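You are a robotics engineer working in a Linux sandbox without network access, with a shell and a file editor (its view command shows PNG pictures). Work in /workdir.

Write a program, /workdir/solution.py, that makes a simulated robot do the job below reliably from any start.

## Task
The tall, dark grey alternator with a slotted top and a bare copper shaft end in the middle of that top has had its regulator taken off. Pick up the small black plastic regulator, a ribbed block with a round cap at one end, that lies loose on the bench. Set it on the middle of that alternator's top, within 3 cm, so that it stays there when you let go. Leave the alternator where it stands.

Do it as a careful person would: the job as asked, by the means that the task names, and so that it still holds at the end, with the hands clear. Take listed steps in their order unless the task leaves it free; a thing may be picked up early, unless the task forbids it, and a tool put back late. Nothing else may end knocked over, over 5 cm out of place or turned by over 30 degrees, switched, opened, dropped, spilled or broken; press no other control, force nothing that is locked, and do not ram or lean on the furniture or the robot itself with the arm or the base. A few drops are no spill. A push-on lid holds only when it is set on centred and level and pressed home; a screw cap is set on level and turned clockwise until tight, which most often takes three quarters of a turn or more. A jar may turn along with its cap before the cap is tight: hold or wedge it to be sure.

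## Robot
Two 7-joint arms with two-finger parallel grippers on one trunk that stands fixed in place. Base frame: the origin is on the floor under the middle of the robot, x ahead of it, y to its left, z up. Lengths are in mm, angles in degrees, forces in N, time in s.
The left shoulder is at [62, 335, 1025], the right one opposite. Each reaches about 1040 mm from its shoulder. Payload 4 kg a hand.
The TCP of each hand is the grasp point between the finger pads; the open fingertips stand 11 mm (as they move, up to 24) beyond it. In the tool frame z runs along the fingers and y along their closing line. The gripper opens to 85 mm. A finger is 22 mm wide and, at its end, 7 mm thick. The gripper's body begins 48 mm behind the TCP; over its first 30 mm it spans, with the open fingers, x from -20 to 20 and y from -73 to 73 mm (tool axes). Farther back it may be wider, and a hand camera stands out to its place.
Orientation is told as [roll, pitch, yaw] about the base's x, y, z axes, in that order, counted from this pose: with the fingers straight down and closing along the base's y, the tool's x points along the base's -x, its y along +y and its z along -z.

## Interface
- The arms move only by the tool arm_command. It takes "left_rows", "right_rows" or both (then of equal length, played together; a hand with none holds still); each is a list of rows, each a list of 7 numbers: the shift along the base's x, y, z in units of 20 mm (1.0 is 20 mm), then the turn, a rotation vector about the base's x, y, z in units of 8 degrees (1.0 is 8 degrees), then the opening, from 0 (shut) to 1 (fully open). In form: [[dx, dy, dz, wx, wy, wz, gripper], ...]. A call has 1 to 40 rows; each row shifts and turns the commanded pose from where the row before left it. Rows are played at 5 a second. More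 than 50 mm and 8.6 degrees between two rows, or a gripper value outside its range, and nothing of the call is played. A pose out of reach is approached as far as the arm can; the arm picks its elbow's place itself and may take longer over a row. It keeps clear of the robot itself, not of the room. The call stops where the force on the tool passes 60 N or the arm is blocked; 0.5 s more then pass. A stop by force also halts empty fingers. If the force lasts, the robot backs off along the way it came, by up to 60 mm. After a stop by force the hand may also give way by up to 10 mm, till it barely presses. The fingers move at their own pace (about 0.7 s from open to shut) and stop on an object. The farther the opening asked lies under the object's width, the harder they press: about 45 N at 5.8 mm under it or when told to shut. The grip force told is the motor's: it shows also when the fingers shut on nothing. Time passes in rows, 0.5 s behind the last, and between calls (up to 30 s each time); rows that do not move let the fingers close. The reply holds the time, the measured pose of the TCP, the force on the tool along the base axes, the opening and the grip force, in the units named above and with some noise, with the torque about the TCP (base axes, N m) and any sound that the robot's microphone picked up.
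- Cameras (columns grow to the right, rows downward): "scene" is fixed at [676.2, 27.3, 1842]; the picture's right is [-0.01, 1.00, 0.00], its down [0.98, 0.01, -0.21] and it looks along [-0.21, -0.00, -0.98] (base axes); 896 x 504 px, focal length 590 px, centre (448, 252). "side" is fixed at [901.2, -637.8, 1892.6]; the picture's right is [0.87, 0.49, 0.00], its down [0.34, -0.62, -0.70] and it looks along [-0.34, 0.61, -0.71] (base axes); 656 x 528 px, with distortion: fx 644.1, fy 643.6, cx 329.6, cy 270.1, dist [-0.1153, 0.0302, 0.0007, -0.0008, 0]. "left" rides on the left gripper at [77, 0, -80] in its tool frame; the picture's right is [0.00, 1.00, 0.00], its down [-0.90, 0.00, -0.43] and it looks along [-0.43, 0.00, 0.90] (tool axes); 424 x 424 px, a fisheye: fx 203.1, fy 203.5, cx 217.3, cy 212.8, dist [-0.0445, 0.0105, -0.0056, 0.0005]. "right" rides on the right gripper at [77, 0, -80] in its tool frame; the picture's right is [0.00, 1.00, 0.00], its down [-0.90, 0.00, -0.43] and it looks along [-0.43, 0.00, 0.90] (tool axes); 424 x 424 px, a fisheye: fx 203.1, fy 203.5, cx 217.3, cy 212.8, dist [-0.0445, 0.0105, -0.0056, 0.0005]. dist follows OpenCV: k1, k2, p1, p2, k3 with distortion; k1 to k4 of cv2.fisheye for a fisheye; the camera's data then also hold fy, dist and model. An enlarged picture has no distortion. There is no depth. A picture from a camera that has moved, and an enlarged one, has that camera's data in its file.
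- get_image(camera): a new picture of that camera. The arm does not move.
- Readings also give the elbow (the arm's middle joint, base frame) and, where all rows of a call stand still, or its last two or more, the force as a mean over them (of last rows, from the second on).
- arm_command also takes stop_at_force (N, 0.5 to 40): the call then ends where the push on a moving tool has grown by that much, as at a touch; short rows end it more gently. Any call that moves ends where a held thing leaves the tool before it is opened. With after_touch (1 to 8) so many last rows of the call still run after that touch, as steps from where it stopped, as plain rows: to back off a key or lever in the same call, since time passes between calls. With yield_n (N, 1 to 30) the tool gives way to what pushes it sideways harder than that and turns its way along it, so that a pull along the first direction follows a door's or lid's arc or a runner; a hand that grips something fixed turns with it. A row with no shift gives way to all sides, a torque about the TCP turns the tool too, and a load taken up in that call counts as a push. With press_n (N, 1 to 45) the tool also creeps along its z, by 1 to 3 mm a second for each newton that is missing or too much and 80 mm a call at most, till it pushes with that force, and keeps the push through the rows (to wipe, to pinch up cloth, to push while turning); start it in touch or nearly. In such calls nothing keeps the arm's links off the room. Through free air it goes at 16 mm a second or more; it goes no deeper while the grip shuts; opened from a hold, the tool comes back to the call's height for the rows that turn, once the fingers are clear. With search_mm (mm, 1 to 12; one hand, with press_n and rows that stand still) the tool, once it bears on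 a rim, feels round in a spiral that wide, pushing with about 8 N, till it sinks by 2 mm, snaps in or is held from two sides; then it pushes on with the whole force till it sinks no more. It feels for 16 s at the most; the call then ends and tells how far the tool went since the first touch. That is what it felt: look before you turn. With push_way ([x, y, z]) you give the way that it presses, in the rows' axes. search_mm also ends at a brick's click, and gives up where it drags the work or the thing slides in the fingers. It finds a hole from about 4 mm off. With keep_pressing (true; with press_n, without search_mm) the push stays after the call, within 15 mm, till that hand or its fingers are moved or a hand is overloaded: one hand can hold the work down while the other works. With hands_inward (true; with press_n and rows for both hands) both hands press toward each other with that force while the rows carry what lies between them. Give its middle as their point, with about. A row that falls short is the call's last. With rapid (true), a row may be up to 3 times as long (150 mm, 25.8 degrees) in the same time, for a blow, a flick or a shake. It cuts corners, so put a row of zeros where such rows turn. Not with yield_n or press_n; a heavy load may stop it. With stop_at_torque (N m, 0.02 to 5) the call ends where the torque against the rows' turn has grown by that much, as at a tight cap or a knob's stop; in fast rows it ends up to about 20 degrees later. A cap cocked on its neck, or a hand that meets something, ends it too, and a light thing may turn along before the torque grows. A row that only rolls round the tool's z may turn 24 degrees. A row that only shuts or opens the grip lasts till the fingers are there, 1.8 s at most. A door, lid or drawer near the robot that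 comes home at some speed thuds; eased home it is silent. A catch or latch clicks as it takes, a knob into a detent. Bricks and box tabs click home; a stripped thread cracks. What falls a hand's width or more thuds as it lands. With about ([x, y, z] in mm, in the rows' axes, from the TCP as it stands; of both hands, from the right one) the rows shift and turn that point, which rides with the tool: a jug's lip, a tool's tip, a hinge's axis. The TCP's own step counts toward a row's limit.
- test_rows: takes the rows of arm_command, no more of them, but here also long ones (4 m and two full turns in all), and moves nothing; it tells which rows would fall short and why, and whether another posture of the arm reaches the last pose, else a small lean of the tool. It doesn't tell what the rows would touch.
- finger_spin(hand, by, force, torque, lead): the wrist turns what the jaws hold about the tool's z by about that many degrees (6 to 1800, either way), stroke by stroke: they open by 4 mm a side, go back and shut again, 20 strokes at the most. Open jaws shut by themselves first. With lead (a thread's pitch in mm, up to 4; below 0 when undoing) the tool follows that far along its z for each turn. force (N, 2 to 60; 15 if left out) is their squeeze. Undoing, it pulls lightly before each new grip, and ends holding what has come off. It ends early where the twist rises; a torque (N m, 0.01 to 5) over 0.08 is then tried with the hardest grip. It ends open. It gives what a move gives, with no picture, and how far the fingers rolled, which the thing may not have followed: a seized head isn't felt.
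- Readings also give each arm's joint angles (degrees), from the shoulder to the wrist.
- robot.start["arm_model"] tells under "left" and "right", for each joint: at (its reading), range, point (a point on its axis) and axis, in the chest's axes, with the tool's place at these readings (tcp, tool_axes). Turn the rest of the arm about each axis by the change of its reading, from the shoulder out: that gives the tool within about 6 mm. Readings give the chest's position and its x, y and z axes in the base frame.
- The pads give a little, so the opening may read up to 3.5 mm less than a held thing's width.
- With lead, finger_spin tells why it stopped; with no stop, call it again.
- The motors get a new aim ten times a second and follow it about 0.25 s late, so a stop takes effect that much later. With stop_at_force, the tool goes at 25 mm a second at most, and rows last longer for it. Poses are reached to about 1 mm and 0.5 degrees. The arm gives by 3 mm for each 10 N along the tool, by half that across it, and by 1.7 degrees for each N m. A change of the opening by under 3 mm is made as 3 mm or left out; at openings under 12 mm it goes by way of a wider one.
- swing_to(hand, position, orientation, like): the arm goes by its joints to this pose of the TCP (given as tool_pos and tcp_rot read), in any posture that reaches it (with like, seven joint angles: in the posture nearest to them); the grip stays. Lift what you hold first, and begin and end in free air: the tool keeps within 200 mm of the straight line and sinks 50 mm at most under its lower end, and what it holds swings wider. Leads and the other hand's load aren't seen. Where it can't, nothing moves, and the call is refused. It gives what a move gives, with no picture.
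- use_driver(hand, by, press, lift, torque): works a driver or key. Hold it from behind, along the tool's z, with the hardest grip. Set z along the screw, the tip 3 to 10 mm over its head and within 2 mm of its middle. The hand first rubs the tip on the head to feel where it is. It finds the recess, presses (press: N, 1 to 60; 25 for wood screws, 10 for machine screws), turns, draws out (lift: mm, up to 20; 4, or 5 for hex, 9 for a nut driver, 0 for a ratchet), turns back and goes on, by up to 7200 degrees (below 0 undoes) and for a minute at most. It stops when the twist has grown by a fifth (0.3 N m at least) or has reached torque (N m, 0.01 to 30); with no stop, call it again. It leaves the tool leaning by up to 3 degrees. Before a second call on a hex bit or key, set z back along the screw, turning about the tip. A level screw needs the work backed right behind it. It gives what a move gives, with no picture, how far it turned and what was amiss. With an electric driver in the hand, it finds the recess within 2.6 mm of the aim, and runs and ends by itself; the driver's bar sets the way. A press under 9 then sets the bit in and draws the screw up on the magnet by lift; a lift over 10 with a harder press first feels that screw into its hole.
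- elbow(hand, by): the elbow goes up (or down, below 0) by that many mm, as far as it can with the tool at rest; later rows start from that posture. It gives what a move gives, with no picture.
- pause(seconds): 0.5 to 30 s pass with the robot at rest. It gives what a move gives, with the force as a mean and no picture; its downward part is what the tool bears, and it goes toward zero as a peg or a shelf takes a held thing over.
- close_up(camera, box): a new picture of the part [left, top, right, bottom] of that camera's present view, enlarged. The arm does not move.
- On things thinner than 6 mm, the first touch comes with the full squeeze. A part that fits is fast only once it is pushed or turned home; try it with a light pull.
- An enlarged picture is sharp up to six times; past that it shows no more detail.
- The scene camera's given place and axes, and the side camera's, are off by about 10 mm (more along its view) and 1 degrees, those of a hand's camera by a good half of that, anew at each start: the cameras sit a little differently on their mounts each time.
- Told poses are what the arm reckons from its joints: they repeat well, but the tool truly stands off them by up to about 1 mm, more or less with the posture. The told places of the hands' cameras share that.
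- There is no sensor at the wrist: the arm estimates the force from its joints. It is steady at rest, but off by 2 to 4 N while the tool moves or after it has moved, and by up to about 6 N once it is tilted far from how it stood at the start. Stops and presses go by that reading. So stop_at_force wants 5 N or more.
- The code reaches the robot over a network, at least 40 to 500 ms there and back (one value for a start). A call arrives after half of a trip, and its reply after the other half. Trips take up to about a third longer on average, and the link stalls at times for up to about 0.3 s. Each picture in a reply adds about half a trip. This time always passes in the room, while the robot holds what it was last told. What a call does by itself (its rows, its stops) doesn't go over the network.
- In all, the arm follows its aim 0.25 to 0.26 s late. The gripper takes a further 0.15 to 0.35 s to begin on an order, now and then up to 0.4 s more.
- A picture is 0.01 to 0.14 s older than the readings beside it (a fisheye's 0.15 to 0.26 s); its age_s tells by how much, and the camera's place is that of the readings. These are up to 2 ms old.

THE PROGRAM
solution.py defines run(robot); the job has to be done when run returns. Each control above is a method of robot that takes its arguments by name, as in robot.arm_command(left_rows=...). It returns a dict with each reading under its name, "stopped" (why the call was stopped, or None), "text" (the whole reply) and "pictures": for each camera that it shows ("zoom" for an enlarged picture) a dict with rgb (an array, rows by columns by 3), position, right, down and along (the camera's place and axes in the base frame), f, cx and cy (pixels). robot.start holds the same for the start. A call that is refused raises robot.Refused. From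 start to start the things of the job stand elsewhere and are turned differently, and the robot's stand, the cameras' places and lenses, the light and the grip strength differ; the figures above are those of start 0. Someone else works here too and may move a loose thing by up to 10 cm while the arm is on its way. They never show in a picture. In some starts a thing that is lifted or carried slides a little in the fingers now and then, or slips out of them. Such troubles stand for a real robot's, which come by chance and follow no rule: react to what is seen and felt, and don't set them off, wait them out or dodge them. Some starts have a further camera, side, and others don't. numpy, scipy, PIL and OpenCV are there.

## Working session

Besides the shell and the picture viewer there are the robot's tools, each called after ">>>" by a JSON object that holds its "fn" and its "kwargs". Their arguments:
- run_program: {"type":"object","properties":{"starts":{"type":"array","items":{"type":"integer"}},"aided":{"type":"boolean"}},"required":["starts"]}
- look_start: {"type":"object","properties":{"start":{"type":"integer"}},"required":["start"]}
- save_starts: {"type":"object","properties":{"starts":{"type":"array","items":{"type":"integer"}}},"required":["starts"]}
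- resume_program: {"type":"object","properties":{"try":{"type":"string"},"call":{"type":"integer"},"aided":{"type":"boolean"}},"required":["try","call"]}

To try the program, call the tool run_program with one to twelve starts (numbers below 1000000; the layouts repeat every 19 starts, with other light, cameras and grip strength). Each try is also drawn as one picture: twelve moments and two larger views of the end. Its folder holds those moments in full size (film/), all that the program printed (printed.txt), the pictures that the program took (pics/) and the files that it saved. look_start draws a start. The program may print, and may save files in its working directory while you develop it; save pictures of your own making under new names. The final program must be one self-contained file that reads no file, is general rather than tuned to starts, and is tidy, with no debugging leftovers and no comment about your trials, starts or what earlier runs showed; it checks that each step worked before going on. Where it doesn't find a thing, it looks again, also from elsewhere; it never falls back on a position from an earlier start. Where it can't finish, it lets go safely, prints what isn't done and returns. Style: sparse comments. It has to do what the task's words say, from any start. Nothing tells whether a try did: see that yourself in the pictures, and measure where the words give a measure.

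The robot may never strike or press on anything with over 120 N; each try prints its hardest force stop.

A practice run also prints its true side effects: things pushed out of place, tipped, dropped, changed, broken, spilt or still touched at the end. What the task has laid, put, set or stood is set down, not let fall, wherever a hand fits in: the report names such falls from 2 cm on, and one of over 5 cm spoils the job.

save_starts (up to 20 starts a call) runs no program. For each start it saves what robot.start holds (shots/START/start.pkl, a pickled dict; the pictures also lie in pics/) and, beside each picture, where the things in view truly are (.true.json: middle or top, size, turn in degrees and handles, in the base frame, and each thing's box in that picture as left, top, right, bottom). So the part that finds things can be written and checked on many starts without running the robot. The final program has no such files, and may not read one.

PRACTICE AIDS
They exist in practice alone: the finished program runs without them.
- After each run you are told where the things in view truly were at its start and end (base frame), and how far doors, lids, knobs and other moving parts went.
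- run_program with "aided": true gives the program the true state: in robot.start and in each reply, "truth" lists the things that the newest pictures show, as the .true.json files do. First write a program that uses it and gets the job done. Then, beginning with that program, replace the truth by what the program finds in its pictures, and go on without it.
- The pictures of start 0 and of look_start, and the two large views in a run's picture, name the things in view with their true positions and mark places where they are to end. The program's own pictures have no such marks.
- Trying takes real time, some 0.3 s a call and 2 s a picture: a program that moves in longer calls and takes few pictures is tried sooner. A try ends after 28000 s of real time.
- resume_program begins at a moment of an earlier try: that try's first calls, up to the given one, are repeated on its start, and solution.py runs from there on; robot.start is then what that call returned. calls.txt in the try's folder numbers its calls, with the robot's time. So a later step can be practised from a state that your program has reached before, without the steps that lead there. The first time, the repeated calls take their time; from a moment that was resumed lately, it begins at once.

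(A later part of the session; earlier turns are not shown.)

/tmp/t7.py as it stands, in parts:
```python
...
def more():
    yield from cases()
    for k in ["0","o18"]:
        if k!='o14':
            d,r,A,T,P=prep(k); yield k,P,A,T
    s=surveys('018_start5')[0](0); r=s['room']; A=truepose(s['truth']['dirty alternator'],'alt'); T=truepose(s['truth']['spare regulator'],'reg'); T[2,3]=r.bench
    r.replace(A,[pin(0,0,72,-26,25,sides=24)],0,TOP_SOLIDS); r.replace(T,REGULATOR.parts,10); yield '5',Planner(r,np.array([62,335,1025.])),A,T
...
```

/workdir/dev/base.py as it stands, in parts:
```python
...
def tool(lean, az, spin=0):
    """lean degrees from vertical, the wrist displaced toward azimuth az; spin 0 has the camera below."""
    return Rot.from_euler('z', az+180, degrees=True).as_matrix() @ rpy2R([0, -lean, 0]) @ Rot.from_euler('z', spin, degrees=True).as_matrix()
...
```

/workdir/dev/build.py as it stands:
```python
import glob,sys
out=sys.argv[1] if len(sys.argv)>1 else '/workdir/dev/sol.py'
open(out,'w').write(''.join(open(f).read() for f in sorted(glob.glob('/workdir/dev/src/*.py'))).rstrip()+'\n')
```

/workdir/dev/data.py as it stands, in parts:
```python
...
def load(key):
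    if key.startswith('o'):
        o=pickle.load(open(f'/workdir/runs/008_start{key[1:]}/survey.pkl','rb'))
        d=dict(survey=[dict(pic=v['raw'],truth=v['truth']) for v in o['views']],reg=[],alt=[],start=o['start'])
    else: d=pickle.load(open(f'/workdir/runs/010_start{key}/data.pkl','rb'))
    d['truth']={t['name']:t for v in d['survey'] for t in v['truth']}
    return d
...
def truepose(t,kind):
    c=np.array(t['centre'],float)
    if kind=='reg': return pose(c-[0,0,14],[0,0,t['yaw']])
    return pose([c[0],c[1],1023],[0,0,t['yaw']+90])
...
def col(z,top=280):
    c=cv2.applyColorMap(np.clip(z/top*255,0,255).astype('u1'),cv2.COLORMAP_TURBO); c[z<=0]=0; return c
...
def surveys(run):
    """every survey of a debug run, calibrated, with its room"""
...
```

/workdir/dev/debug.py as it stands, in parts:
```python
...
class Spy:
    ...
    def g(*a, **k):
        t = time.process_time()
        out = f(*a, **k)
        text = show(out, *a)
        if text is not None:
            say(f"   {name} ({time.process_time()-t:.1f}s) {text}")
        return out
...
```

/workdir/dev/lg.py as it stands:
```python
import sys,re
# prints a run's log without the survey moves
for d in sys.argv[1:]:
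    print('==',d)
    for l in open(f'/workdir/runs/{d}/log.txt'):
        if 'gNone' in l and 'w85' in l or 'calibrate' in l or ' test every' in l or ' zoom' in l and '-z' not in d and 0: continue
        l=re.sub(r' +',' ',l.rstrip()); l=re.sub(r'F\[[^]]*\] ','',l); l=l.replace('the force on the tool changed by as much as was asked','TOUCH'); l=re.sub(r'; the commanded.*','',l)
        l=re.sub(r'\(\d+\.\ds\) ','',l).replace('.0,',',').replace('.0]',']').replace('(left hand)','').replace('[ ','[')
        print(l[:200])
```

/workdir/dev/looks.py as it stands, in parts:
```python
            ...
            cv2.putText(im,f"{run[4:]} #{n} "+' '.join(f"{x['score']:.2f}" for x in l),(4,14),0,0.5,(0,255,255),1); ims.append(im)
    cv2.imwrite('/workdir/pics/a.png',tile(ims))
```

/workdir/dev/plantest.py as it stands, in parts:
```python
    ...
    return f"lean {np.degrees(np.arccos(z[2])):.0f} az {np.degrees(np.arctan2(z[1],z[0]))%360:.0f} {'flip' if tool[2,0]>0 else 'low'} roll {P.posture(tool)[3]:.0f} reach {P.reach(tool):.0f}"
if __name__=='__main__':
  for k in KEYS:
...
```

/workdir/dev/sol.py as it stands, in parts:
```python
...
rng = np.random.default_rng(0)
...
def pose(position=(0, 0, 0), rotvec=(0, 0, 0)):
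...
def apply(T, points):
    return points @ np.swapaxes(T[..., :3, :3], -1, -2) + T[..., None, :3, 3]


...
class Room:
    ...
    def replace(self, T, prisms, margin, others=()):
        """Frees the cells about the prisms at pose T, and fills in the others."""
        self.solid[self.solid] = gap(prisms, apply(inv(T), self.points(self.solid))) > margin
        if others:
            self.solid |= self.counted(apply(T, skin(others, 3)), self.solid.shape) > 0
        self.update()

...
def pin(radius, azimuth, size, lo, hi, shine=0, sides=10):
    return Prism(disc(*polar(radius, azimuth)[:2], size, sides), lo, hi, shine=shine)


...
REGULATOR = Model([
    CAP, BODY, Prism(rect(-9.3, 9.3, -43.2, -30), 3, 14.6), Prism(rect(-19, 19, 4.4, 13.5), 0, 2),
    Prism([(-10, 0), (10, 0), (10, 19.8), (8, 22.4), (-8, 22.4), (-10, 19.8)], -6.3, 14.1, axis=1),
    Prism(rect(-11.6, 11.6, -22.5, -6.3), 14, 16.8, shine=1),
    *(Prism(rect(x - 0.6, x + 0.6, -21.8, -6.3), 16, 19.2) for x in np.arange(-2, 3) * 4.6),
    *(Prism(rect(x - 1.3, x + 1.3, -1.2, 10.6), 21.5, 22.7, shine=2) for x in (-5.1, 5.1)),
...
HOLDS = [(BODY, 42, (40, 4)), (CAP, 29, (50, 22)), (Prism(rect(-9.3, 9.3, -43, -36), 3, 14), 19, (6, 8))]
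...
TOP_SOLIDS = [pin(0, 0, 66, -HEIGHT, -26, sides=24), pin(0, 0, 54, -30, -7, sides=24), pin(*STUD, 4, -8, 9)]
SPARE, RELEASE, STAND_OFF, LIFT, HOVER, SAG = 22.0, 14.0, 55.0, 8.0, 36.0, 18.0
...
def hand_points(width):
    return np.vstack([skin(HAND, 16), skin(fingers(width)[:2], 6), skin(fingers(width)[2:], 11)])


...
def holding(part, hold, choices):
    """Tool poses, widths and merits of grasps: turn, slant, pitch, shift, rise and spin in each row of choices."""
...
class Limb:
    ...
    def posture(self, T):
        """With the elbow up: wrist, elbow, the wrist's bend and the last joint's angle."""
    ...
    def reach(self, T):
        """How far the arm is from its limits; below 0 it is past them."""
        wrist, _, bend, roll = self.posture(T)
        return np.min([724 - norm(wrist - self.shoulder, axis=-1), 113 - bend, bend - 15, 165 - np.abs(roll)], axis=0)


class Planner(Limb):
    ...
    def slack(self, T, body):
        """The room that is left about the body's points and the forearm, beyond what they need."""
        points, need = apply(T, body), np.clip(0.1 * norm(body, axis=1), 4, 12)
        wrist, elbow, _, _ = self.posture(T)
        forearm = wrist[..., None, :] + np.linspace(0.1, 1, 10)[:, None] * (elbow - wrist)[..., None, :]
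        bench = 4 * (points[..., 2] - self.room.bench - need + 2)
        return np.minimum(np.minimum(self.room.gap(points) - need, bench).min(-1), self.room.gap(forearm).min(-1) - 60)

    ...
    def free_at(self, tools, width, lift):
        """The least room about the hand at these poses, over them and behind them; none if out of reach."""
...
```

```bash
cd /workdir; python3 dev/lg.py 029_start72 | grep -v 'zoom\|elbow' | cut -c1-190 | head -130; cat runs/029_start72/printed.txt
```

```text
== 029_start72
 find_alternator bench 881.5 [624. -7.7 1025. ] rpy [-0. -0. 12.] true [625, -8, 956]
 likely_places [661.5 164.2 894.6]/0
 route 65 poses left 60.0
#38 74.9s 15rows g15 [620.2 153. 1215.3] lean 23 az 182 flip q567 [-7, 86, -34] w85.1 | reg [663, 164, 894] yaw -94.0 tilt 0
#39 78.5s 15rows g15 [618. 140.4 1215. ] lean 26 az 185 flip q567 [3, 82, 18] w85.1 | reg [663, 164, 894] yaw -94.0 tilt 0
#40 82.0s 15rows g15 [615.4 122.5 1212.5] lean 29 az 185 low q567 [11, 78, 71] w85.1 | reg [663, 164, 894] yaw -94.0 tilt 0
#41 85.7s 15rows g15 [612.4 102.6 1211.6] lean 32 az 184 low q567 [18, 74, 123] w85.1 | reg [663, 164, 894] yaw -94.0 tilt 0
#42 87.6s 5rows g15 [607. 69.1 1213.9] lean 33 az 185 low q567 [23, 76, 137] w85.1 | reg [663, 164, 894] yaw -94.0 tilt 0
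 route 13 poses left 14.2
#45 93.5s 13rows g15 [618.9 159.6 1219.7] lean 20 az 180 low q567 [11, 93, 160] w85.1 | reg [663, 164, 894] yaw -94.0 tilt 0
 identify #47 2 views score 0.85 0.72 [661.7 164.2 894.9] tilt 0 true [[663, 164, 894], -94, 0]
 picks 10
 w42 [652.2 165.7 908.6] lean 12 az 183 low roll 155 slack 11.2
 w42 [652. 165.6 908.8] lean 13 az 186 low roll 153 slack 11.5
 w42 [650.2 165. 909.2] lean 30 az 194 flip roll -68 slack 10.2
 route 23 poses left 14.9
#49 116.7s 6rows gNone [618.7 159.5 1219.6] lean 20 az 180 low q567 [11, 93, 160] w64.2 | reg [663, 164, 894] yaw -94.0 tilt 0
#50 124.5s 15rows g15 [622.8 152.6 1041.2] lean 17 az 181 low q567 [10, 64, 154] w64.2 | reg [663, 164, 894] yaw -94.0 tilt 0
#51 128.3s 8rows g15 [640.7 165.2 962.2] lean 12 az 185 low q567 [9, 61, 153] w64.2 | reg [749, 189, 894] yaw -99.0 tilt 0
 fit_regulator #53 1v score 0.11 err [-89.7 -19.4 0.6] tilt 0/0 yaw -85/-99.0
>> Not yet: the regulator is no longer where it was.
 route 29 poses left 6.4
#54 138.7s 15rows g15 [624.6 72.8 1107.7] lean 18 az 178 low q567 [12, 77, 150] w64.2 | reg [749, 189, 894] yaw -99.0 tilt 0
#55 145.8s 14rows g15 [623.6 -37.7 1226.5] lean 28 az 170 low q567 [18, 94, 154] w64.2 | reg [749, 189, 894] yaw -99.0 tilt 0
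 find_alternator bench 881.0 [624.1 -7.8 1024.7] rpy [-0. -0. 12.] true [625, -8, 956]
 likely_places [747. 189.2 893.8]/0
 new_lumps [750.8 189.5 890.4]/9
 route 51 poses left 46.3
#92 215.0s 15rows g15 [641.4 182.3 1220.7] lean 21 az 180 flip q567 [-12, 92, -31] w85.1 | reg [749, 189, 894] yaw -99.0 tilt 0
#93 218.6s 15rows g15 [645.9 177.9 1220.8] lean 23 az 179 flip q567 [-6, 88, 26] w85.1 | reg [749, 189, 894] yaw -99.0 tilt 0
#94 222.2s 15rows g15 [661.6 155.4 1230.6] lean 24 az 180 low q567 [1, 91, 80] w85.1 | reg [749, 189, 894] yaw -99.0 tilt 0
#95 224.0s 6rows g15 [668.5 145.3 1233.5] lean 25 az 180 low q567 [4, 93, 103] w85.1 | reg [749, 189, 894] yaw -99.0 tilt 0
 route 51 poses left 47.2
#98 230.2s 15rows g15 [651.8 165.4 1229.2] lean 23 az 180 flip q567 [-4, 91, 47] w85.1 | reg [749, 189, 894] yaw -99.0 tilt 0
#99 233.8s 15rows g15 [642.8 179.7 1225.1] lean 22 az 180 flip q567 [-9, 92, -8] w85.1 | reg [749, 189, 894] yaw -99.0 tilt 0
#100 237.4s 15rows g15 [630.5 197.1 1220. ] lean 21 az 181 flip q567 [-16, 91, -61] w85.1 | reg [749, 189, 894] yaw -99.0 tilt 0
#101 239.2s 6rows g15 [625.3 205.3 1220. ] lean 19 az 180 flip q567 [-18, 93, -82] w85.1 | reg [749, 189, 894] yaw -99.0 tilt 0
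 identify #103 2 views score 0.81 0.64 [746.8 189.1 895.5] tilt 0 true [[749, 189, 894], -99, 0]
 picks 4
 w42 [724.3 187.1 907.2] lean 60 az 196 flip roll -145 slack -4.7
 w42 [728.7 191.6 910.6] lean 33 az 176 low roll 158 slack -0.9
 w42 [725. 187. 906.9] lean 60 az 197 flip roll -144 slack -5.2
 route 44 poses left 11.5
#105 254.0s 6rows gNone [625.4 205.1 1220. ] lean 19 az 180 flip q567 [-18, 93, -82] w64.2 | reg [749, 189, 894] yaw -99.0 tilt 0
#106 258.8s 15rows g15 [637.1 208.7 1115.5] lean 31 az 209 flip q567 [3, 63, -76] w64.2 | reg [749, 189, 894] yaw -99.0 tilt 0
#107 262.4s 15rows g15 [646.6 211.7 1051.9] lean 47 az 207 flip q567 [22, 34, -79] w64.2 | reg [749, 189, 894] yaw -99.0 tilt 0
#109 269.9s 14rows g15 [679.2 174.3 934.7] lean 61 az 197 flip q567 [113, 18, -164] w64.2 | reg [749, 189, 894] yaw -99.0 tilt 0
 fit_regulator #112 1v score 2.03 err [-2.5 -1.1 -1.1] tilt 0/0 yaw -99/-99.0
 fit_regulator #112 3v score 1.49 err [-1.5 -0.7 -1.8] tilt 0/0 yaw -99/-99.0
 fit_regulator #112 3v score 1.70 err [-1.9 -0.4 -0. ] tilt 0/0 yaw -99/-99.0
#113 280.4s 4rows g10 [724.3 186. 906.9] lean 60 az 197 flip q567 [111, 29, -152] w64.2 | reg [749, 189, 894] yaw -99.0 tilt 0
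 fit_regulator #115 1v score 1.92 err [-2.4 -1.2 -1. ] tilt 0/0 yaw -99/-99.0
 fit_regulator #115 3v score 1.96 err [-1.7 -1. -1.8] tilt 0/0 yaw -99/-99.0
 fit_regulator #115 3v score 1.98 err [-1.7 -1. -1.6] tilt 0/0 yaw -99/-99.0
#116 289.1s 6rows gNone [725.4 188.5 909.6] lean 60 az 197 flip q567 [111, 29, -152] w41.4 | reg [749, 191, 894] yaw -101.0 tilt 0
#117 290.0s 1rows g12 [724.9 187.1 913.3] lean 60 az 197 flip q567 [111, 29, -151] w41.4 | reg [748, 189, 898] yaw -101.0 tilt 0
 seat [607.4 -12.6 1055.9] lean 60 az 213 flip
 route 51 poses left -16.6
#118 293.9s 15rows g15 [709.7 190.6 940. ] lean 60 az 197 flip q567 [108, 28, -148] w0.0 | reg [741, 188, 894] yaw -115.0 tilt 0 stopped in row 3 : the held thing left the tool
>> Not yet: the hand was stopped on its way.
#119 295.5s 5rows gNone [709.7 190.5 939.8] lean 60 az 197 flip q567 [108, 28, -148] w0.0 | reg [741, 188, 894] yaw -115.0 tilt 0
 route 99 poses left 6.4
#120 305.1s 15rows g15 [609.9 162. 1043.3] lean 54 az 199 flip q567 [70, 40, -76] w0.0 | reg [741, 188, 894] yaw -115.0 tilt 0
#121 308.6s 15rows g15 [609.3 140.5 1060.6] lean 48 az 200 flip q567 [56, 47, -30] w0.0 | reg [741, 188, 894] yaw -115.0 tilt 0
#122 312.2s 15rows g15 [608.1 117.3 1076.9] lean 42 az 199 low q567 [46, 54, 12] w0.0 | reg [741, 188, 894] yaw -115.0 tilt 0
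#123 315.8s 15rows g15 [606.1 96.7 1094.3] lean 36 az 195 low q567 [39, 60, 52] w0.0 | reg [741, 188, 894] yaw -115.0 tilt 0
#124 319.4s 15rows g15 [605.9 73.7 1110.7] lean 32 az 189 low q567 [35, 65, 88] w0.0 | reg [741, 188, 894] yaw -115.0 tilt 0
#125 323.9s 15rows g15 [610.6 28.3 1155.3] lean 28 az 178 low q567 [33, 75, 123] w0.0 | reg [741, 188, 894] yaw -115.0 tilt 0
#126 328.4s 9rows g15 [624. -38.8 1225.6] lean 28 az 170 low q567 [38, 95, 149] w0.0 | reg [741, 188, 894] yaw -115.0 tilt 0
#127 329.4s 2rows gNone [623.2 21.8 1235.7] lean 28 az 169 low q567 [33, 90, 151] w81.7 | reg [741, 188, 894] yaw -115.0 tilt 0
 find_alternator bench 882.6 [624. -7.9 1024.8] rpy [-0. -0. 12.1] true [625, -8, 956]
 likely_places [738.8 187.4 891.4]/168 [476.3 594.9 892.5]/168
 new_lumps [742. 191.1 891.8]/6 [625.1 229. 903.5]/8 [884.3 116.8 912.8]/27
 route 51 poses left 57.4
#163 398.3s 15rows g15 [635.9 226.7 1231.8] lean 21 az 181 flip q567 [3, 91, -33] w85.1 | reg [741, 188, 894] yaw -115.0 tilt 0
#164 401.9s 15rows g15 [648.1 212.4 1232.9] lean 23 az 180 flip q567 [9, 90, 23] w85.1 | reg [741, 188, 894] yaw -115.0 tilt 0
#165 405.5s 15rows g15 [660.7 200. 1237.1] lean 25 az 181 low q567 [16, 90, 79] w85.1 | reg [741, 188, 894] yaw -115.0 tilt 0
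#166 407.3s 6rows g15 [668.3 186.1 1242.9] lean 25 az 181 low q567 [19, 94, 102] w85.1 | reg [741, 188, 894] yaw -115.0 tilt 0
 route 15 poses left 60.0
#169 413.4s 15rows g15 [606.7 129.7 1225.3] lean 33 az 185 low q567 [30, 77, 138] w85.1 | reg [741, 188, 894] yaw -115.0 tilt 0
 identify #171 2 views score 0.78 0.60 [738.8 188.4 894.9] tilt 0 true [[741, 188, 894], -115, 0]
 picks 4
 w42 [725.4 193.5 910.5] lean 28 az 153 low roll -144 slack -2.6
 w42 [724.5 193.9 910.8] lean 28 az 153 low roll -144 slack -2.7
 w42 [722.5 196.9 909.4] lean 49 az 142 flip roll 122 slack -5.1
 route 88 poses left -0.4
#173 429.5s 6rows gNone [606.7 130. 1225.5] lean 33 az 185 low q567 [30, 77, 138] w64.2 | reg [741, 188, 894] yaw -115.0 tilt 0
#174 433.1s 15rows g15 [607.3 136.8 1193.6] lean 30 az 181 low q567 [21, 71, 84] w64.2 | reg [741, 188, 894] yaw -115.0 tilt 0
#175 436.6s 15rows g15 [606.7 145.5 1162.8] lean 29 az 175 flip q567 [13, 64, 30] w64.2 | reg [741, 188, 894] yaw -115.0 tilt 0
#176 440.2s 15rows g15 [606.9 152.5 1133.2] lean 27 az 170 flip q567 [5, 59, -22] w64.2 | reg [741, 188, 894] yaw -115.0 tilt 0
#177 443.8s 15rows g15 [614.6 163.9 1088.4] lean 27 az 163 flip q567 [-6, 52, -71] w64.2 | reg [741, 188, 894] yaw -115.0 tilt 0
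#178 447.6s 15rows g15 [637.8 181.3 1019.2] lean 28 az 157 low q567 [-22, 42, -113] w64.2 | reg [741, 188, 894] yaw -115.0 tilt 0
#179 452.1s 13rows g15 [702.6 205.8 958.6] lean 28 az 153 low q567 [-35, 42, -130] w64.2 | reg [741, 188, 894] yaw -115.0 tilt 0
 fit_regulator #181 1v score 1.93 err [0.5 -0.1 0.2] tilt 0/0 yaw -115/-115.0
 fit_regulator #181 3v score 1.88 err [-1.5 0.7 0.4] tilt 0/0 yaw -115/-115.0
 fit_regulator #181 3v score 1.88 err [-1.6 0.7 0.4] tilt 0/0 yaw -115/-115.0
#182 460.2s 4rows g10 [721.9 197.5 929.2] lean 29 az 154 low q567 [-37, 39, -129] w64.2 | reg [741, 188, 894] yaw -115.0 tilt 0 stopped in row 4 : TOUCH
#183 462.0s 6rows gNone [722. 197.6 929.2] lean 29 az 154 low q567 [-37, 39, -129] w64.2 | reg [741, 188, 894] yaw -115.0 tilt 0
#184 464.8s 3rows g15 [698.4 208.5 977.3] lean 28 az 154 low q567 [-34, 43, -131] w64.2 | reg [741, 188, 894] yaw -115.0 tilt 0
>> Not yet: the hand was stopped on its way.
 route 86 poses left 6.4
#185 473.5s 15rows g15 [629.8 148. 1013.1] lean 28 az 157 low q567 [-16, 40, -93] w64.2 | reg [741, 188, 894] yaw -115.0 tilt 0
#186 477.1s 15rows g15 [625. 106. 1050.2] lean 28 az 160 flip q567 [-1, 46, -51] w64.2 | reg [741, 188, 894] yaw -115.0 tilt 0
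#187 480.6s 15rows g15 [624.7 66.6 1095.7] lean 28 az 162 flip q567 [10, 56, -4] w64.2 | reg [741, 188, 894] yaw -115.0 tilt 0
#188 484.2s 15rows g15 [625.5 27.7 1144.2] lean 27 az 165 flip q567 [20, 69, 48] w64.2 | reg [741, 188, 894] yaw -115.0 tilt 0
#189 487.8s 15rows g15 [624.3 -10.8 1189.8] lean 28 az 168 low q567 [31, 82, 103] w64.2 | reg [741, 188, 894] yaw -115.0 tilt 0
#190 490.5s 11rows g15 [623.5 -38.5 1225.5] lean 28 az 170 low q567 [38, 95, 149] w64.2 | reg [741, 188, 894] yaw -115.0 tilt 0
 find_alternator bench 880.1 [624.2 -8.3 1024.3] rpy [-0. -0. 12.1] true [625, -8, 956]
 likely_places [738.9 188.3 893.3]/0 [460.8 613. 889.2]/168
 new_lumps [745.1 188.5 889.7]/8 [879.7 -7.7 959.1]/7
 route 70 poses left 27.3
#227 559.6s 15rows g15 [606.3 169.7 1228.6] lean 23 az 177 flip q567 [5, 86, -48] w85.1 | reg [741, 188, 894] yaw -115.0 tilt 0
#228 563.2s 15rows g15 [608.5 185.8 1227.7] lean 25 az 176 flip q567 [9, 81, 6] w85.1 | reg [741, 188, 894] yaw -115.0 tilt 0
#229 566.8s 15rows g15 [611. 202.3 1226.6] lean 28 az 174 flip q567 [11, 76, 60] w85.1 | reg [741, 188, 894] yaw -115.0 tilt 0
#230 570.3s 15rows g15 [613.5 218.6 1224.7] lean 31 az 173 low q567 [12, 70, 114] w85.1 | reg [741, 188, 894] yaw -115.0 tilt 0
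#231 572.9s 10rows g15 [615.1 230.9 1222.5] lean 33 az 173 low q567 [12, 66, 150] w85.1 | reg [741, 188, 894] yaw -115.0 tilt 0
 route 60 poses left 39.7
#234 578.8s 15rows g15 [630.6 218.6 1222.5] lean 31 az 179 low q567 [15, 72, 96] w85.1 | reg [741, 188, 894] yaw -115.0 tilt 0
#235 582.4s 15rows g15 [644.9 207.8 1223.9] lean 29 az 186 flip q567 [16, 77, 42] w85.1 | reg [741, 188, 894] yaw -115.0 tilt 0
#236 586.2s 15rows g15 [659.9 195.9 1223.9] lean 28 az 193 flip q567 [14, 84, -9] w85.1 | reg [741, 188, 894] yaw -115.0 tilt 0
#237 589.8s 15rows g15 [673.6 185.3 1224.9] lean 28 az 200 flip q567 [12, 90, -56] w85.1 | reg [741, 188, 894] yaw -115.0 tilt 0
 identify #239 2 views score 0.63 0.52 [739.4 187.8 893.9] tilt 0 true [[741, 188, 894], -115, 0]
 picks 4
 w42 [726.4 193. 909.4] lean 29 az 149 low roll -138 slack -3.2
 w42 [726. 193.1 909.4] lean 29 az 149 low roll -136 slack -3.2
 w42 [723.5 196.6 907.7] lean 50 az 140 flip roll 123 slack -5.7
 route 36 poses left -1.5
#241 603.8s 6rows gNone [673.6 185.4 1224.8] lean 28 az 201 flip q567 [12, 90, -56] w64.2 | reg [741, 188, 894] yaw -115.0 tilt 0
#242 608.9s 15rows g15 [649.1 189. 1116.7] lean 25 az 175 low q567 [-3, 63, -104] w64.2 | reg [741, 188, 894] yaw -115.0 tilt 0
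Not yet: the regulator is no longer where it was.
Not yet: the hand was stopped on its way.
Not yet: the hand was stopped on its way.
Not yet: the hand was stopped on its way.
Not yet: the hand was stopped on its way.
Not yet: the hand was stopped on its way.
Not done: the regulator is not known to rest on the middle of the alternator.
```

```bash
cd /workdir; ls runs/029_start72 runs/029_start72/film | head -40; python3 dev/lg.py 029_start72 | grep -v 'zoom\|elbow' | cut -c1-190 | sed -n 130,200p | grep -v '15rows'; cat > /tmp/t30.py <<'E'
import sys; sys.path.insert(0,'/workdir/dev')
from data import *
d=pickle.load(open('/workdir/runs/029_start72/data.pkl','rb'))
for t in d['start']['truth']: print({k:v for k,v in t.items() if k!='box'})
E
python3 /tmp/t30.py
```

```text
runs/029_start72:
calls.txt
data.pkl
film
film.png
log.txt
pics
printed.txt
solution.py

runs/029_start72/film:
00_0s.png
01_24s.png
02_75s.png
03_115s.png
04_155s.png
05_230s.png
06_289s.png
07_360s.png
08_477s.png
09_626s.png
10_774s.png
11_950s.png
#244 618.0s 6rows g15 [703.3 206.4 956.9] lean 29 az 150 low q567 [-32, 40, -129] w64.2 | reg [741, 188, 894] yaw -115.0 tilt 0
 fit_regulator #246 1v score 1.67 err [0.7 -0.5 -0.6] tilt 0/0 yaw -115/-115.0
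 fit_regulator #246 3v score 1.51 err [-1.3 0.1 -0.2] tilt 0/0 yaw -115/-115.0
 fit_regulator #246 3v score 1.50 err [-1.3 0.1 -0.2] tilt 0/0 yaw -115/-115.0
#247 626.1s 4rows g10 [723.3 197.1 929.9] lean 30 az 151 low q567 [-33, 37, -130] w64.2 | reg [741, 188, 894] yaw -115.0 tilt 0 stopped in row 4 : TOUCH
#248 627.9s 6rows gNone [723.4 197.4 929.9] lean 30 az 151 low q567 [-33, 37, -130] w64.2 | reg [741, 188, 894] yaw -115.0 tilt 0
#249 630.6s 3rows g15 [699.6 210.3 976.9] lean 30 az 151 low q567 [-32, 42, -131] w64.2 | reg [741, 188, 894] yaw -115.0 tilt 0
>> Not yet: the hand was stopped on its way.
 route 92 poses left 6.4
#256 658.3s 2rows g15 [624.3 -37.5 1225.7] lean 28 az 170 low q567 [43, 96, 148] w64.2 | reg [741, 188, 894] yaw -115.0 tilt 0
 find_alternator bench 883.0 [623.7 -8.1 1024.9] rpy [-0. -0. 12.2] true [625, -8, 956]
 likely_places [738.1 188.1 895.7]/0
 new_lumps [742.4 187.9 891.9]/9 [886. 127. 908.6]/35
 route 51 poses left 59.5
#296 737.7s 6rows g15 [657.7 205.7 1253.8] lean 25 az 181 low q567 [25, 95, 100] w85.1 | reg [741, 188, 894] yaw -115.0 tilt 0
 route 15 poses left 56.1
 identify #301 2 views score 0.77 0.61 [738.4 188.5 895. ] tilt 0 true [[741, 188, 894], -115, 0]
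 picks 4
 w42 [722.5 198.7 908.8] lean 50 az 134 flip roll 122 slack -6.0
 w42 [726.7 192.5 911.3] lean 31 az 146 low roll -127 slack -3.9
 w42 [722.3 198.9 908.5] lean 50 az 135 flip roll 120 slack -6.9
 route 41 poses left -0.4
#303 759.1s 6rows gNone [597.4 149.4 1234. ] lean 33 az 185 low q567 [33, 78, 138] w64.2 | reg [741, 188, 894] yaw -115.0 tilt 0
#306 774.2s 11rows g15 [692.2 228.7 944. ] lean 50 az 134 flip q567 [-43, 19, 96] w64.2 | reg [741, 188, 894] yaw -115.0 tilt 0
 fit_regulator #309 1v score 2.04 err [-3.2 1.1 -0.4] tilt 0/0 yaw -115/-115.0
 fit_regulator #309 3v score 1.91 err [-2.4 0.7 -0.1] tilt 0/0 yaw -115/-115.0
 fit_regulator #309 3v score 1.91 err [-2.4 0.7 0.2] tilt 0/0 yaw -115/-115.0
#310 784.1s 4rows g10 [714.4 209.6 927.7] lean 51 az 135 flip q567 [-74, 29, 119] w64.2 | reg [741, 188, 894] yaw -115.0 tilt 0 stopped in row 4 : TOUCH
#311 785.9s 6rows gNone [714.4 209.7 927.6] lean 51 az 135 flip q567 [-74, 30, 119] w64.2 | reg [741, 188, 894] yaw -115.0 tilt 0
#312 788.6s 3rows g15 [684.2 240.3 961.8] lean 51 az 135 flip q567 [-70, 34, 116] w64.2 | reg [741, 188, 894] yaw -115.0 tilt 0
>> Not yet: the hand was stopped on its way.
 route 41 poses left 6.4
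#315 808.0s 11rows g15 [623.9 -38.2 1224.5] lean 28 az 170 low q567 [20, 93, 153] w64.2 | reg [741, 188, 894] yaw -115.0 tilt 0
 find_alternator bench 881.7 [623.8 -8. 1025. ] rpy [-0. -0. 12.] true [625, -8, 956]
 likely_places [737.9 188.6 890.9]/167
 new_lumps [740. 193.7 892.6]/0 [837.8 -2. 911.6]/3 [842.4 -9.4 912.4]/3
 route 71 poses left 9.7
#356 889.4s 11rows g15 [586.4 270.4 1231.9] lean 33 az 173 low q567 [-2, 67, 163] w85.1 | reg [741, 188, 894] yaw -115.0 tilt 0
 route 51 poses left 24.3
#362 904.9s 6rows g15 [632.8 159.6 1232.3] lean 30 az 180 flip q567 [-2, 77, -14] w85.1 | reg [741, 188, 894] yaw -115.0 tilt 0
 identify #364 2 views score 0.61 0.60 [739.2 188. 893.6] tilt 0 true [[741, 188, 894], -115, 0]
 picks 4
 w42 [728.5 191.6 909.5] lean 29 az 143 low roll -125 slack -5.5
 w42 [728.4 191.8 909.8] lean 29 az 143 low roll -126 slack -5.9
 w42 [723.7 197.3 907.6] lean 49 az 135 flip roll 119 slack -6.3
 route 44 poses left -4.4
#366 920.2s 6rows gNone [632.8 159.6 1232.5] lean 30 az 180 flip q567 [-2, 76, -14] w64.2 | reg [741, 188, 894] yaw -115.0 tilt 0
{'name': 'spare regulator', 'centre': [663.0, 164.0, 894.0], 'size': [61.0, 87.0, 28.0], 'yaw': -94.0, 'tilt': 0, 'foot_top_z': [880.0, 908.0]}
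{'name': 'dirty alternator', 'centre': [625.0, -8.0, 956.0], 'size': [137.0, 183.0, 152.0], 'yaw': -78.0, 'tilt': 0, 'foot_top_z': [880.0, 1032.0]}
{'name': 'red test probe', 'centre': [534.0, 101.0, 885.0], 'size': [13.0, 13.0, 112.0], 'yaw': -22.0, 'tilt': 92, 'foot_top_z': [875.0, 896.0]}
{'name': 'red test lead', 'centre': [502.0, 135.0, 831.0], 'corners': [[599.0, 243.0, 918.0], [585.0, 242.0, 911.0], [479.0, 40.0, 827.0], [502.0, 34.0, 883.0]], 'top_z': 918.0}
{'name': 'black test probe', 'centre': [569.0, 39.0, 885.0], 'size': [13.0, 13.0, 112.0], 'yaw': -26.0, 'tilt': 92, 'foot_top_z': [875.0, 896.0]}
{'name': 'cross bit', 'centre': [563.0, 360.0, 890.0], 'size': [8.0, 7.0, 36.0], 'yaw': -103.0, 'tilt': 90, 'foot_top_z': [884.0, 895.0]}
{'name': 'black test lead', 'centre': [502.0, 104.0, 806.0], 'corners': [[597.0, 275.0, 918.0], [579.0, 272.0, 905.0], [475.0, -17.0, 832.0], [538.0, -21.0, 884.0]], 'top_z': 918.0}
{'name': 'wrench socket', 'centre': [737.0, 213.0, 1070.0], 'moves': 'turns', 'axis': [-0.26, 0.97, 0.0], 'pivot': [740.0, 202.0, 1070.0], 'now': 0.0, 'shut_open': [0.0, 360.0]}
{'name': 'red tool tin', 'centre': [571.0, 362.0, 892.0], 'size': [182.0, 56.0, 24.0], 'yaw': -19.0, 'tilt': 0, 'foot_top_z': [880.0, 904.0]}
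{'name': 'cross bit', 'centre': [563.0, 374.0, 890.0], 'size': [8.0, 7.0, 36.0], 'yaw': -105.0, 'tilt': 90, 'foot_top_z': [884.0, 895.0]}
{'name': 'multimeter dial', 'centre': [653.0, 262.0, 915.0], 'handles': [[653.0, 262.0, 919.0]], 'moves': 'turns', 'axis': [0.0, 0.0, 1.0], 'pivot': [653.0, 262.0, 913.0], 'now': 0.0, 'shut_open': [-100.0, 100.0]}
{'name': 'hand impact driver', 'centre': [609.0, -264.0, 895.0], 'size': [32.0, 30.0, 161.0], 'yaw': -75.0, 'tilt': 90, 'foot_top_z': [880.0, 910.0]}
{'name': 'flat bit', 'centre': [602.0, 346.0, 890.0], 'size': [8.0, 7.0, 36.0], 'yaw': -114.0, 'tilt': 90, 'foot_top_z': [884.0, 895.0]}
{'name': 'flat bit', 'centre': [601.0, 357.0, 890.0], 'size': [8.0, 7.0, 36.0], 'yaw': -117.0, 'tilt': 90, 'foot_top_z': [884.0, 895.0]}
{'name': 'digital multimeter', 'centre': [662.0, 263.0, 901.0], 'size': [68.0, 129.0, 42.0], 'yaw': -86.0, 'tilt': 0, 'foot_top_z': [880.0, 922.0]}
```

View /workdir/runs/029_start72/film/07_360s.png

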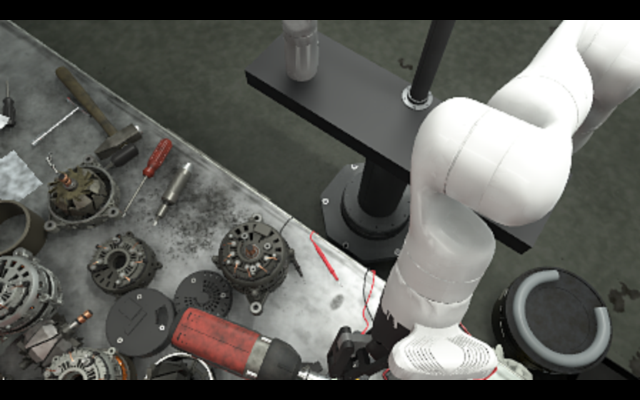

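```bash
cd /workdir; cat > /tmp/t31.py <<'E'
import sys; sys.path.insert(0,'/workdir/dev')
from data import *
get,n=surveys('029_start72'); print(n)
out=[]
for i in (1,2):
    s=get(i); r=s['room']; T=truepose(s['truth']['spare regulator'],'reg'); T[2,3]=r.bench; T[:2,3]+=[-2,0]
    r.replace(T,REGULATOR.parts,10)
    S=10; x0,y0=((np.array([640,90])-r.corner[:2])/4).astype(int); o=r.corner+np.array([x0,y0,0])*4
    sub=r.solid[x0:x0+55,y0:y0+55]; zz=5+4*np.arange(1,81)
    for m,top in (((sub*zz)[:,:,:22].max(2),100),((sub*zz).max(2),280)):
        im=cv2.resize(col(m,top),None,fx=S,fy=S,interpolation=0)
        for p in REGULATOR.parts:
            c=(apply(T,p.corners)-o)[:,1::-1]/4*S
            cv2.polylines(im,[cv2.convexHull(c.astype('i4'))],True,(255,255,255),1)
        t=s['truth']['digital multimeter']; print(t['centre'],t['yaw'])
        c=(apply(pose(t['centre'],[0,0,t['yaw']]),np.array([(a*34,b*64.5,0) for a,b in ((1,1),(1,-1),(-1,-1),(-1,1))]))-o)[:,1::-1]/4*S
        cv2.polylines(im,[c.astype('i4')],True,(255,0,255),1)
        out.append(im)
cv2.imwrite('pics/a.png',np.vstack([np.hstack(out[:2]),np.hstack(out[2:])]))
E
python3 /tmp/t31.py
```

```text
6
[662.0, 263.0, 901.0] -86.0
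[662.0, 263.0, 901.0] -86.0
[670.0, 257.0, 901.0] -87.0
[670.0, 257.0, 901.0] -87.0
```

View /workdir/pics/a.png

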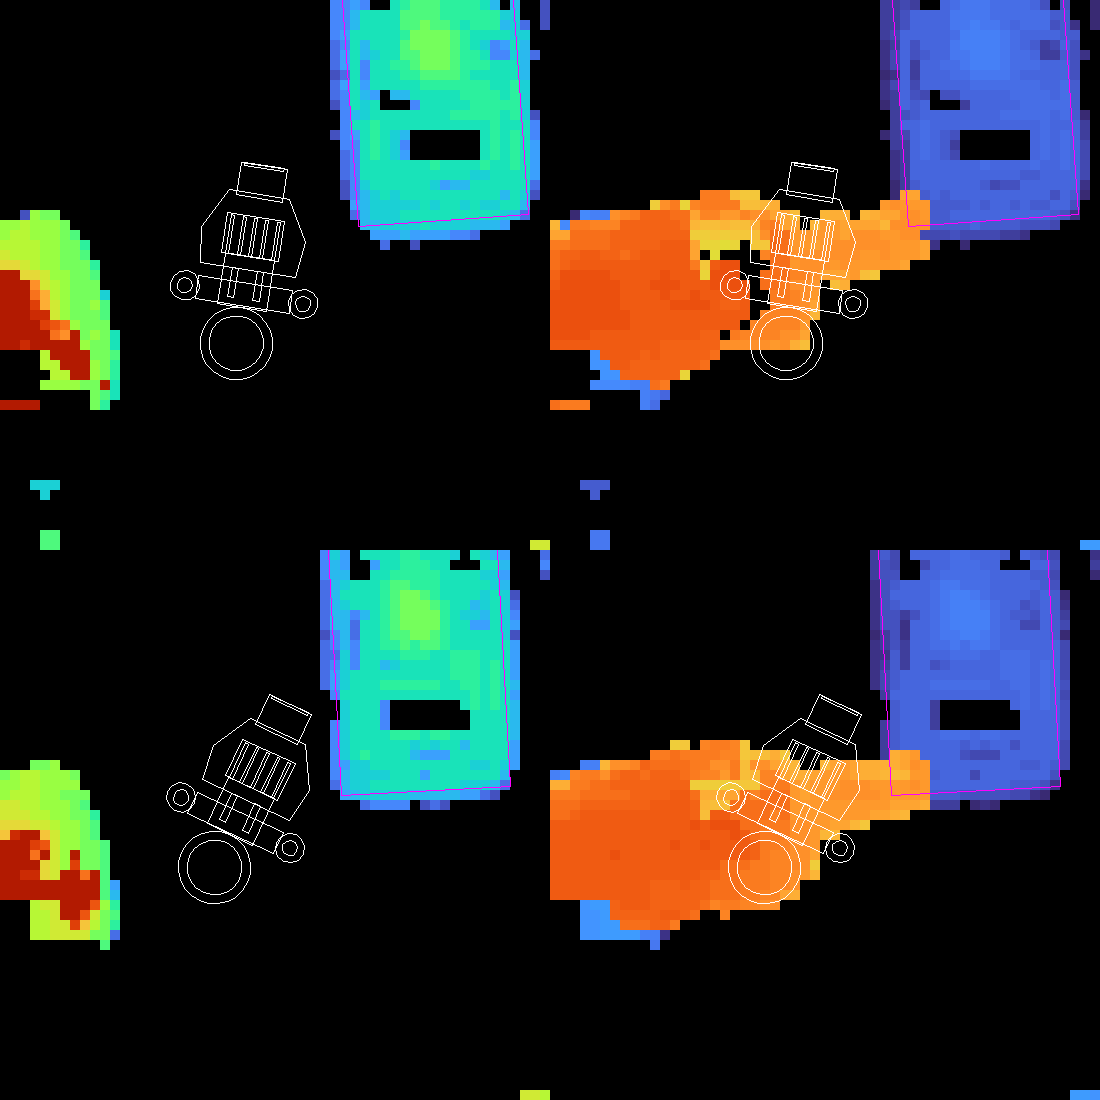

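```bash
cd /workdir; cat > /tmp/t32.py <<'E'
import sys; sys.path.insert(0,'/workdir/dev')
from data import *
import sol
get,n=surveys('029_start72')
def desc(P,tool):
    z=-tool[:3,2]
    return f"{tool[:3,3].round(0)} lean {np.degrees(np.arccos(z[2])):.0f} az {np.degrees(np.arctan2(z[1],z[0]))%360:.0f} {'flip' if tool[2,0]>0 else 'low'} roll {P.posture(tool)[3]:.0f}"
for i in (1,2):
    s=get(i); r=s['room']; T=truepose(s['truth']['spare regulator'],'reg'); T[2,3]=r.bench; T[:2,3]+=[-2,0]
    A=truepose(s['truth']['dirty alternator'],'alt'); A[2,3]=r.bench+143
    r.replace(T,REGULATOR.parts,10); r.replace(A,[pin(0,0,72,-26,25,sides=24)],0,TOP_SOLIDS)
    P=Planner(r,np.array([62,335,1025.]))
    for hold,(_,width,limits) in enumerate(HOLDS):
      for spin in (0,180):
        lim=np.array([*limits,180,12,8])
        ch=np.c_[rng.uniform(-1,1,(20000,5))*lim,np.full(20000,spin)]
        tools,w,m=holding(T,hold,ch); g=np.isfinite(m); g2=g&(P.reach(tools)>0); tools=tools[g2]
        txt=f"{i} hold {hold} spin {spin} valid {g.sum()} reach {g2.sum()}"
        print(txt)
        if not len(tools): continue
        for sp in (22,14,10):
            sl=np.minimum(P.free_at(tools,w+sp,LIFT/2),P.slack(tools,hand_points(w)))
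            j=sl.argmax(); print('     spare',sp,'best',sl[j].round(1),(sl>0).sum(),desc(P,tools[j]),'merit',m[g2][j].round(1))
E
python3 /tmp/t32.py
```

```text
1 hold 0 spin 0 valid 204 reach 84
     spare 22 best -0.5 0 [730. 188. 910.] lean 39 az 197 low roll 98 merit 11.6
     spare 14 best -0.5 0 [730. 188. 910.] lean 39 az 197 low roll 98 merit 11.6
     spare 10 best -0.5 0 [730. 188. 910.] lean 39 az 197 low roll 98 merit 11.6
1 hold 0 spin 180 valid 211 reach 139
     spare 22 best -8.5 0 [727. 189. 907.] lean 62 az 193 flip roll -152 merit 11.6
     spare 14 best -8.1 0 [727. 189. 907.] lean 62 az 193 flip roll -152 merit 11.6
     spare 10 best -8.3 0 [724. 188. 906.] lean 63 az 190 flip roll -156 merit 10.6
1 hold 1 spin 0 valid 1435 reach 484
     spare 22 best -2.8 0 [761. 182. 918.] lean 50 az 183 low roll 72 merit 0.2
     spare 14 best -2.8 0 [761. 182. 918.] lean 50 az 183 low roll 72 merit 0.2
     spare 10 best -2.8 0 [761. 182. 918.] lean 50 az 183 low roll 72 merit 0.2
1 hold 1 spin 180 valid 1376 reach 506
     spare 22 best -8.7 0 [772. 196. 916.] lean 59 az 124 flip roll 105 merit -3.5
     spare 14 best -8.7 0 [772. 196. 916.] lean 59 az 124 flip roll 105 merit -3.5
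     spare 10 best -8.7 0 [772. 196. 916.] lean 59 az 124 flip roll 105 merit -3.5
1 hold 2 spin 0 valid 19 reach 0
1 hold 2 spin 180 valid 13 reach 9
     spare 22 best -16.2 0 [703. 196. 911.] lean 3 az 352 low roll -2 merit 6.3
     spare 14 best -16.2 0 [703. 196. 911.] lean 3 az 352 low roll -2 merit 6.3
     spare 10 best -16.2 0 [703. 196. 911.] lean 3 az 352 low roll -2 merit 6.3
2 hold 0 spin 0 valid 204 reach 97
     spare 22 best -5.4 0 [724. 200. 911.] lean 36 az 126 low roll -95 merit 10.7
     spare 14 best -5.4 0 [724. 200. 911.] lean 36 az 126 low roll -95 merit 10.7
     spare 10 best -4.8 0 [729. 192. 911.] lean 33 az 176 low roll 159 merit 12.6
2 hold 0 spin 180 valid 191 reach 118
     spare 22 best -9.7 0 [718. 198. 910.] lean 51 az 152 flip roll 138 merit 13.3
     spare 14 best -10.2 0 [718. 198. 910.] lean 51 az 152 flip roll 138 merit 13.3
     spare 10 best -9.4 0 [718. 198. 910.] lean 51 az 152 flip roll 138 merit 13.3
2 hold 1 spin 0 valid 1450 reach 519
     spare 22 best -5.7 0 [750. 175. 915.] lean 46 az 181 low roll 98 merit -0.0
     spare 14 best -4.1 0 [750. 175. 915.] lean 46 az 181 low roll 98 merit -0.0
     spare 10 best -4.1 0 [750. 175. 915.] lean 46 az 181 low roll 98 merit -0.0
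2 hold 1 spin 180 valid 1454 reach 588
     spare 22 best -7.6 0 [752. 175. 916.] lean 68 az 175 flip roll -164 merit 2.6
     spare 14 best -7.6 0 [752. 175. 916.] lean 68 az 175 flip roll -164 merit 2.6
     spare 10 best -7.6 0 [752. 175. 916.] lean 68 az 175 flip roll -164 merit 2.6
2 hold 2 spin 0 valid 10 reach 2
     spare 22 best -19.6 0 [697. 207. 911.] lean 2 az 299 flip roll -165 merit 6.8
     spare 14 best -19.6 0 [697. 207. 911.] lean 2 az 299 flip roll -165 merit 6.8
     spare 10 best -19.6 0 [697. 207. 911.] lean 2 az 299 flip roll -165 merit 6.8
2 hold 2 spin 180 valid 17 reach 11
     spare 22 best -19.4 0 [697. 209. 911.] lean 3 az 342 low roll 18 merit 6.1
     spare 14 best -19.4 0 [697. 209. 911.] lean 3 az 342 low roll 18 merit 6.1
     spare 10 best -19.4 0 [697. 209. 911.] lean 3 az 342 low roll 18 merit 6.1
```

```bash
cd /workdir; ls dev/*.pkl | head -40; cat > /tmp/t33.py <<'E'
import sys; sys.path.insert(0,'/workdir/dev')
from data import *
from plantest import prep
import sol
def desc(P,tool):
    z=-tool[:3,2]
    return f"{tool[:3,3].round(0)} lean {np.degrees(np.arccos(z[2])):.0f} az {np.degrees(np.arctan2(z[1],z[0]))%360:.0f} {'flip' if tool[2,0]>0 else 'low'}"
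def best(P,T,hold,spare,lims):
    _,width,limits=HOLDS[hold]; lim=np.array([*limits,180,*lims]); out=[]
    def judged(ch):
        tools,w,m=holding(T,hold,ch); g=np.isfinite(m)&(P.reach(tools)>0); tools,ch,m=tools[g],ch[g],m[g]
        if not len(tools): return np.zeros(0),ch,tools
        sl=np.minimum(P.free_at(tools,w+spare,LIFT/2),P.slack(tools,hand_points(w)))
        return sl,ch,tools
    for spin in (0,180):
        sl,ch,tools=(np.concatenate(c) for c in zip(*(judged(np.c_[rng.uniform(-1,1,(5000,5))*lim,np.full(5000,spin)]) for _ in range(4))))
        for size in np.geomspace(.2,.02,6) if len(sl) else ():
            b=ch[np.argsort(-sl)[:20]]; more=rng.choice(b,400)
            more[:,:5]=np.clip(more[:,:5]+size*rng.normal(size=(400,5))*[40,30,60,20,20],-lim,lim)
            sl,ch,tools=judged(np.vstack([b,more]))
        if len(sl): out.append((sl.max(),desc(P,tools[sl.argmax()])))
    return max(out,default=(-99,''))
if __name__=='__main__':
  get,n=surveys('029_start72')
  for i in (1,2):
    s=get(i); r=s['room']; T=truepose(s['truth']['spare regulator'],'reg'); T[2,3]=r.bench; T[:2,3]+=[-2,0]
    r.replace(T,REGULATOR.parts,10); P=Planner(r,np.array([62,335,1025.]))
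    for hold,spare,lims in [(0,22,(12,8)),(0,10,(12,8)),(0,10,(20,8)),(1,22,(12,8)),(1,22,(20,18)),(1,10,(20,18)),(2,22,(12,8)),(2,22,(22,8)),(2,10,(22,8))]:
        b=best(P,T,hold,spare,lims); print(i,hold,spare,lims,round(b[0],1),b[1],flush=True)
E
python3 /tmp/t33.py
```

```text
dev/cal_0.pkl
dev/cal_1.pkl
dev/cal_7.pkl
dev/cal_o0.pkl
dev/cal_o14.pkl
dev/cal_o18.pkl
dev/cal_o8.pkl
dev/params.pkl
dev/room_0.pkl
dev/room_1.pkl
dev/room_7.pkl
dev/room_o0.pkl
dev/room_o14.pkl
dev/room_o18.pkl
dev/room_o8.pkl
dev/sv_013_start8.pkl
dev/sv_015_start11.pkl
dev/sv_015_start6.pkl
dev/sv_015_start9.pkl
dev/sv_017_start14.pkl
dev/sv_018_start5.pkl
dev/sv_021_start18.pkl
dev/sv_029_start72.pkl
1 0 22 (12, 8) 0.1 [732. 189. 911.] lean 41 az 193 low
1 0 10 (12, 8) 1.7 [726. 186. 909.] lean 42 az 203 low
1 0 10 (20, 8) 2.2 [727. 186. 911.] lean 42 az 203 low
1 1 22 (12, 8) -1.7 [759. 183. 912.] lean 47 az 183 low
1 1 22 (20, 18) -0.5 [763. 188. 919.] lean 50 az 186 low
1 1 10 (20, 18) -0.6 [757. 183. 913.] lean 48 az 184 low
1 2 22 (12, 8) -14.9 [703. 196. 911.] lean 3 az 335 low
1 2 22 (22, 8) -15.1 [702. 196. 911.] lean 3 az 346 low
1 2 10 (22, 8) -14.6 [699. 197. 911.] lean 8 az 156 flip
2 0 22 (12, 8) -2.2 [724. 194. 912.] lean 29 az 151 low
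2 0 10 (12, 8) -2.4 [724. 194. 912.] lean 29 az 152 low
2 0 10 (20, 8) -2.5 [724. 194. 912.] lean 29 az 154 low
2 1 22 (12, 8) -2.0 [750. 175. 918.] lean 49 az 180 low
2 1 22 (20, 18) -0.9 [753. 175. 923.] lean 52 az 179 low
2 1 10 (20, 18) 0.0 [754. 174. 923.] lean 51 az 179 low
2 2 22 (12, 8) -14.9 [700. 209. 913.] lean 7 az 58 flip
2 2 22 (22, 8) -9.7 [695. 209. 912.] lean 10 az 157 low
2 2 10 (22, 8) -15.5 [696. 209. 912.] lean 7 az 144 flip
```

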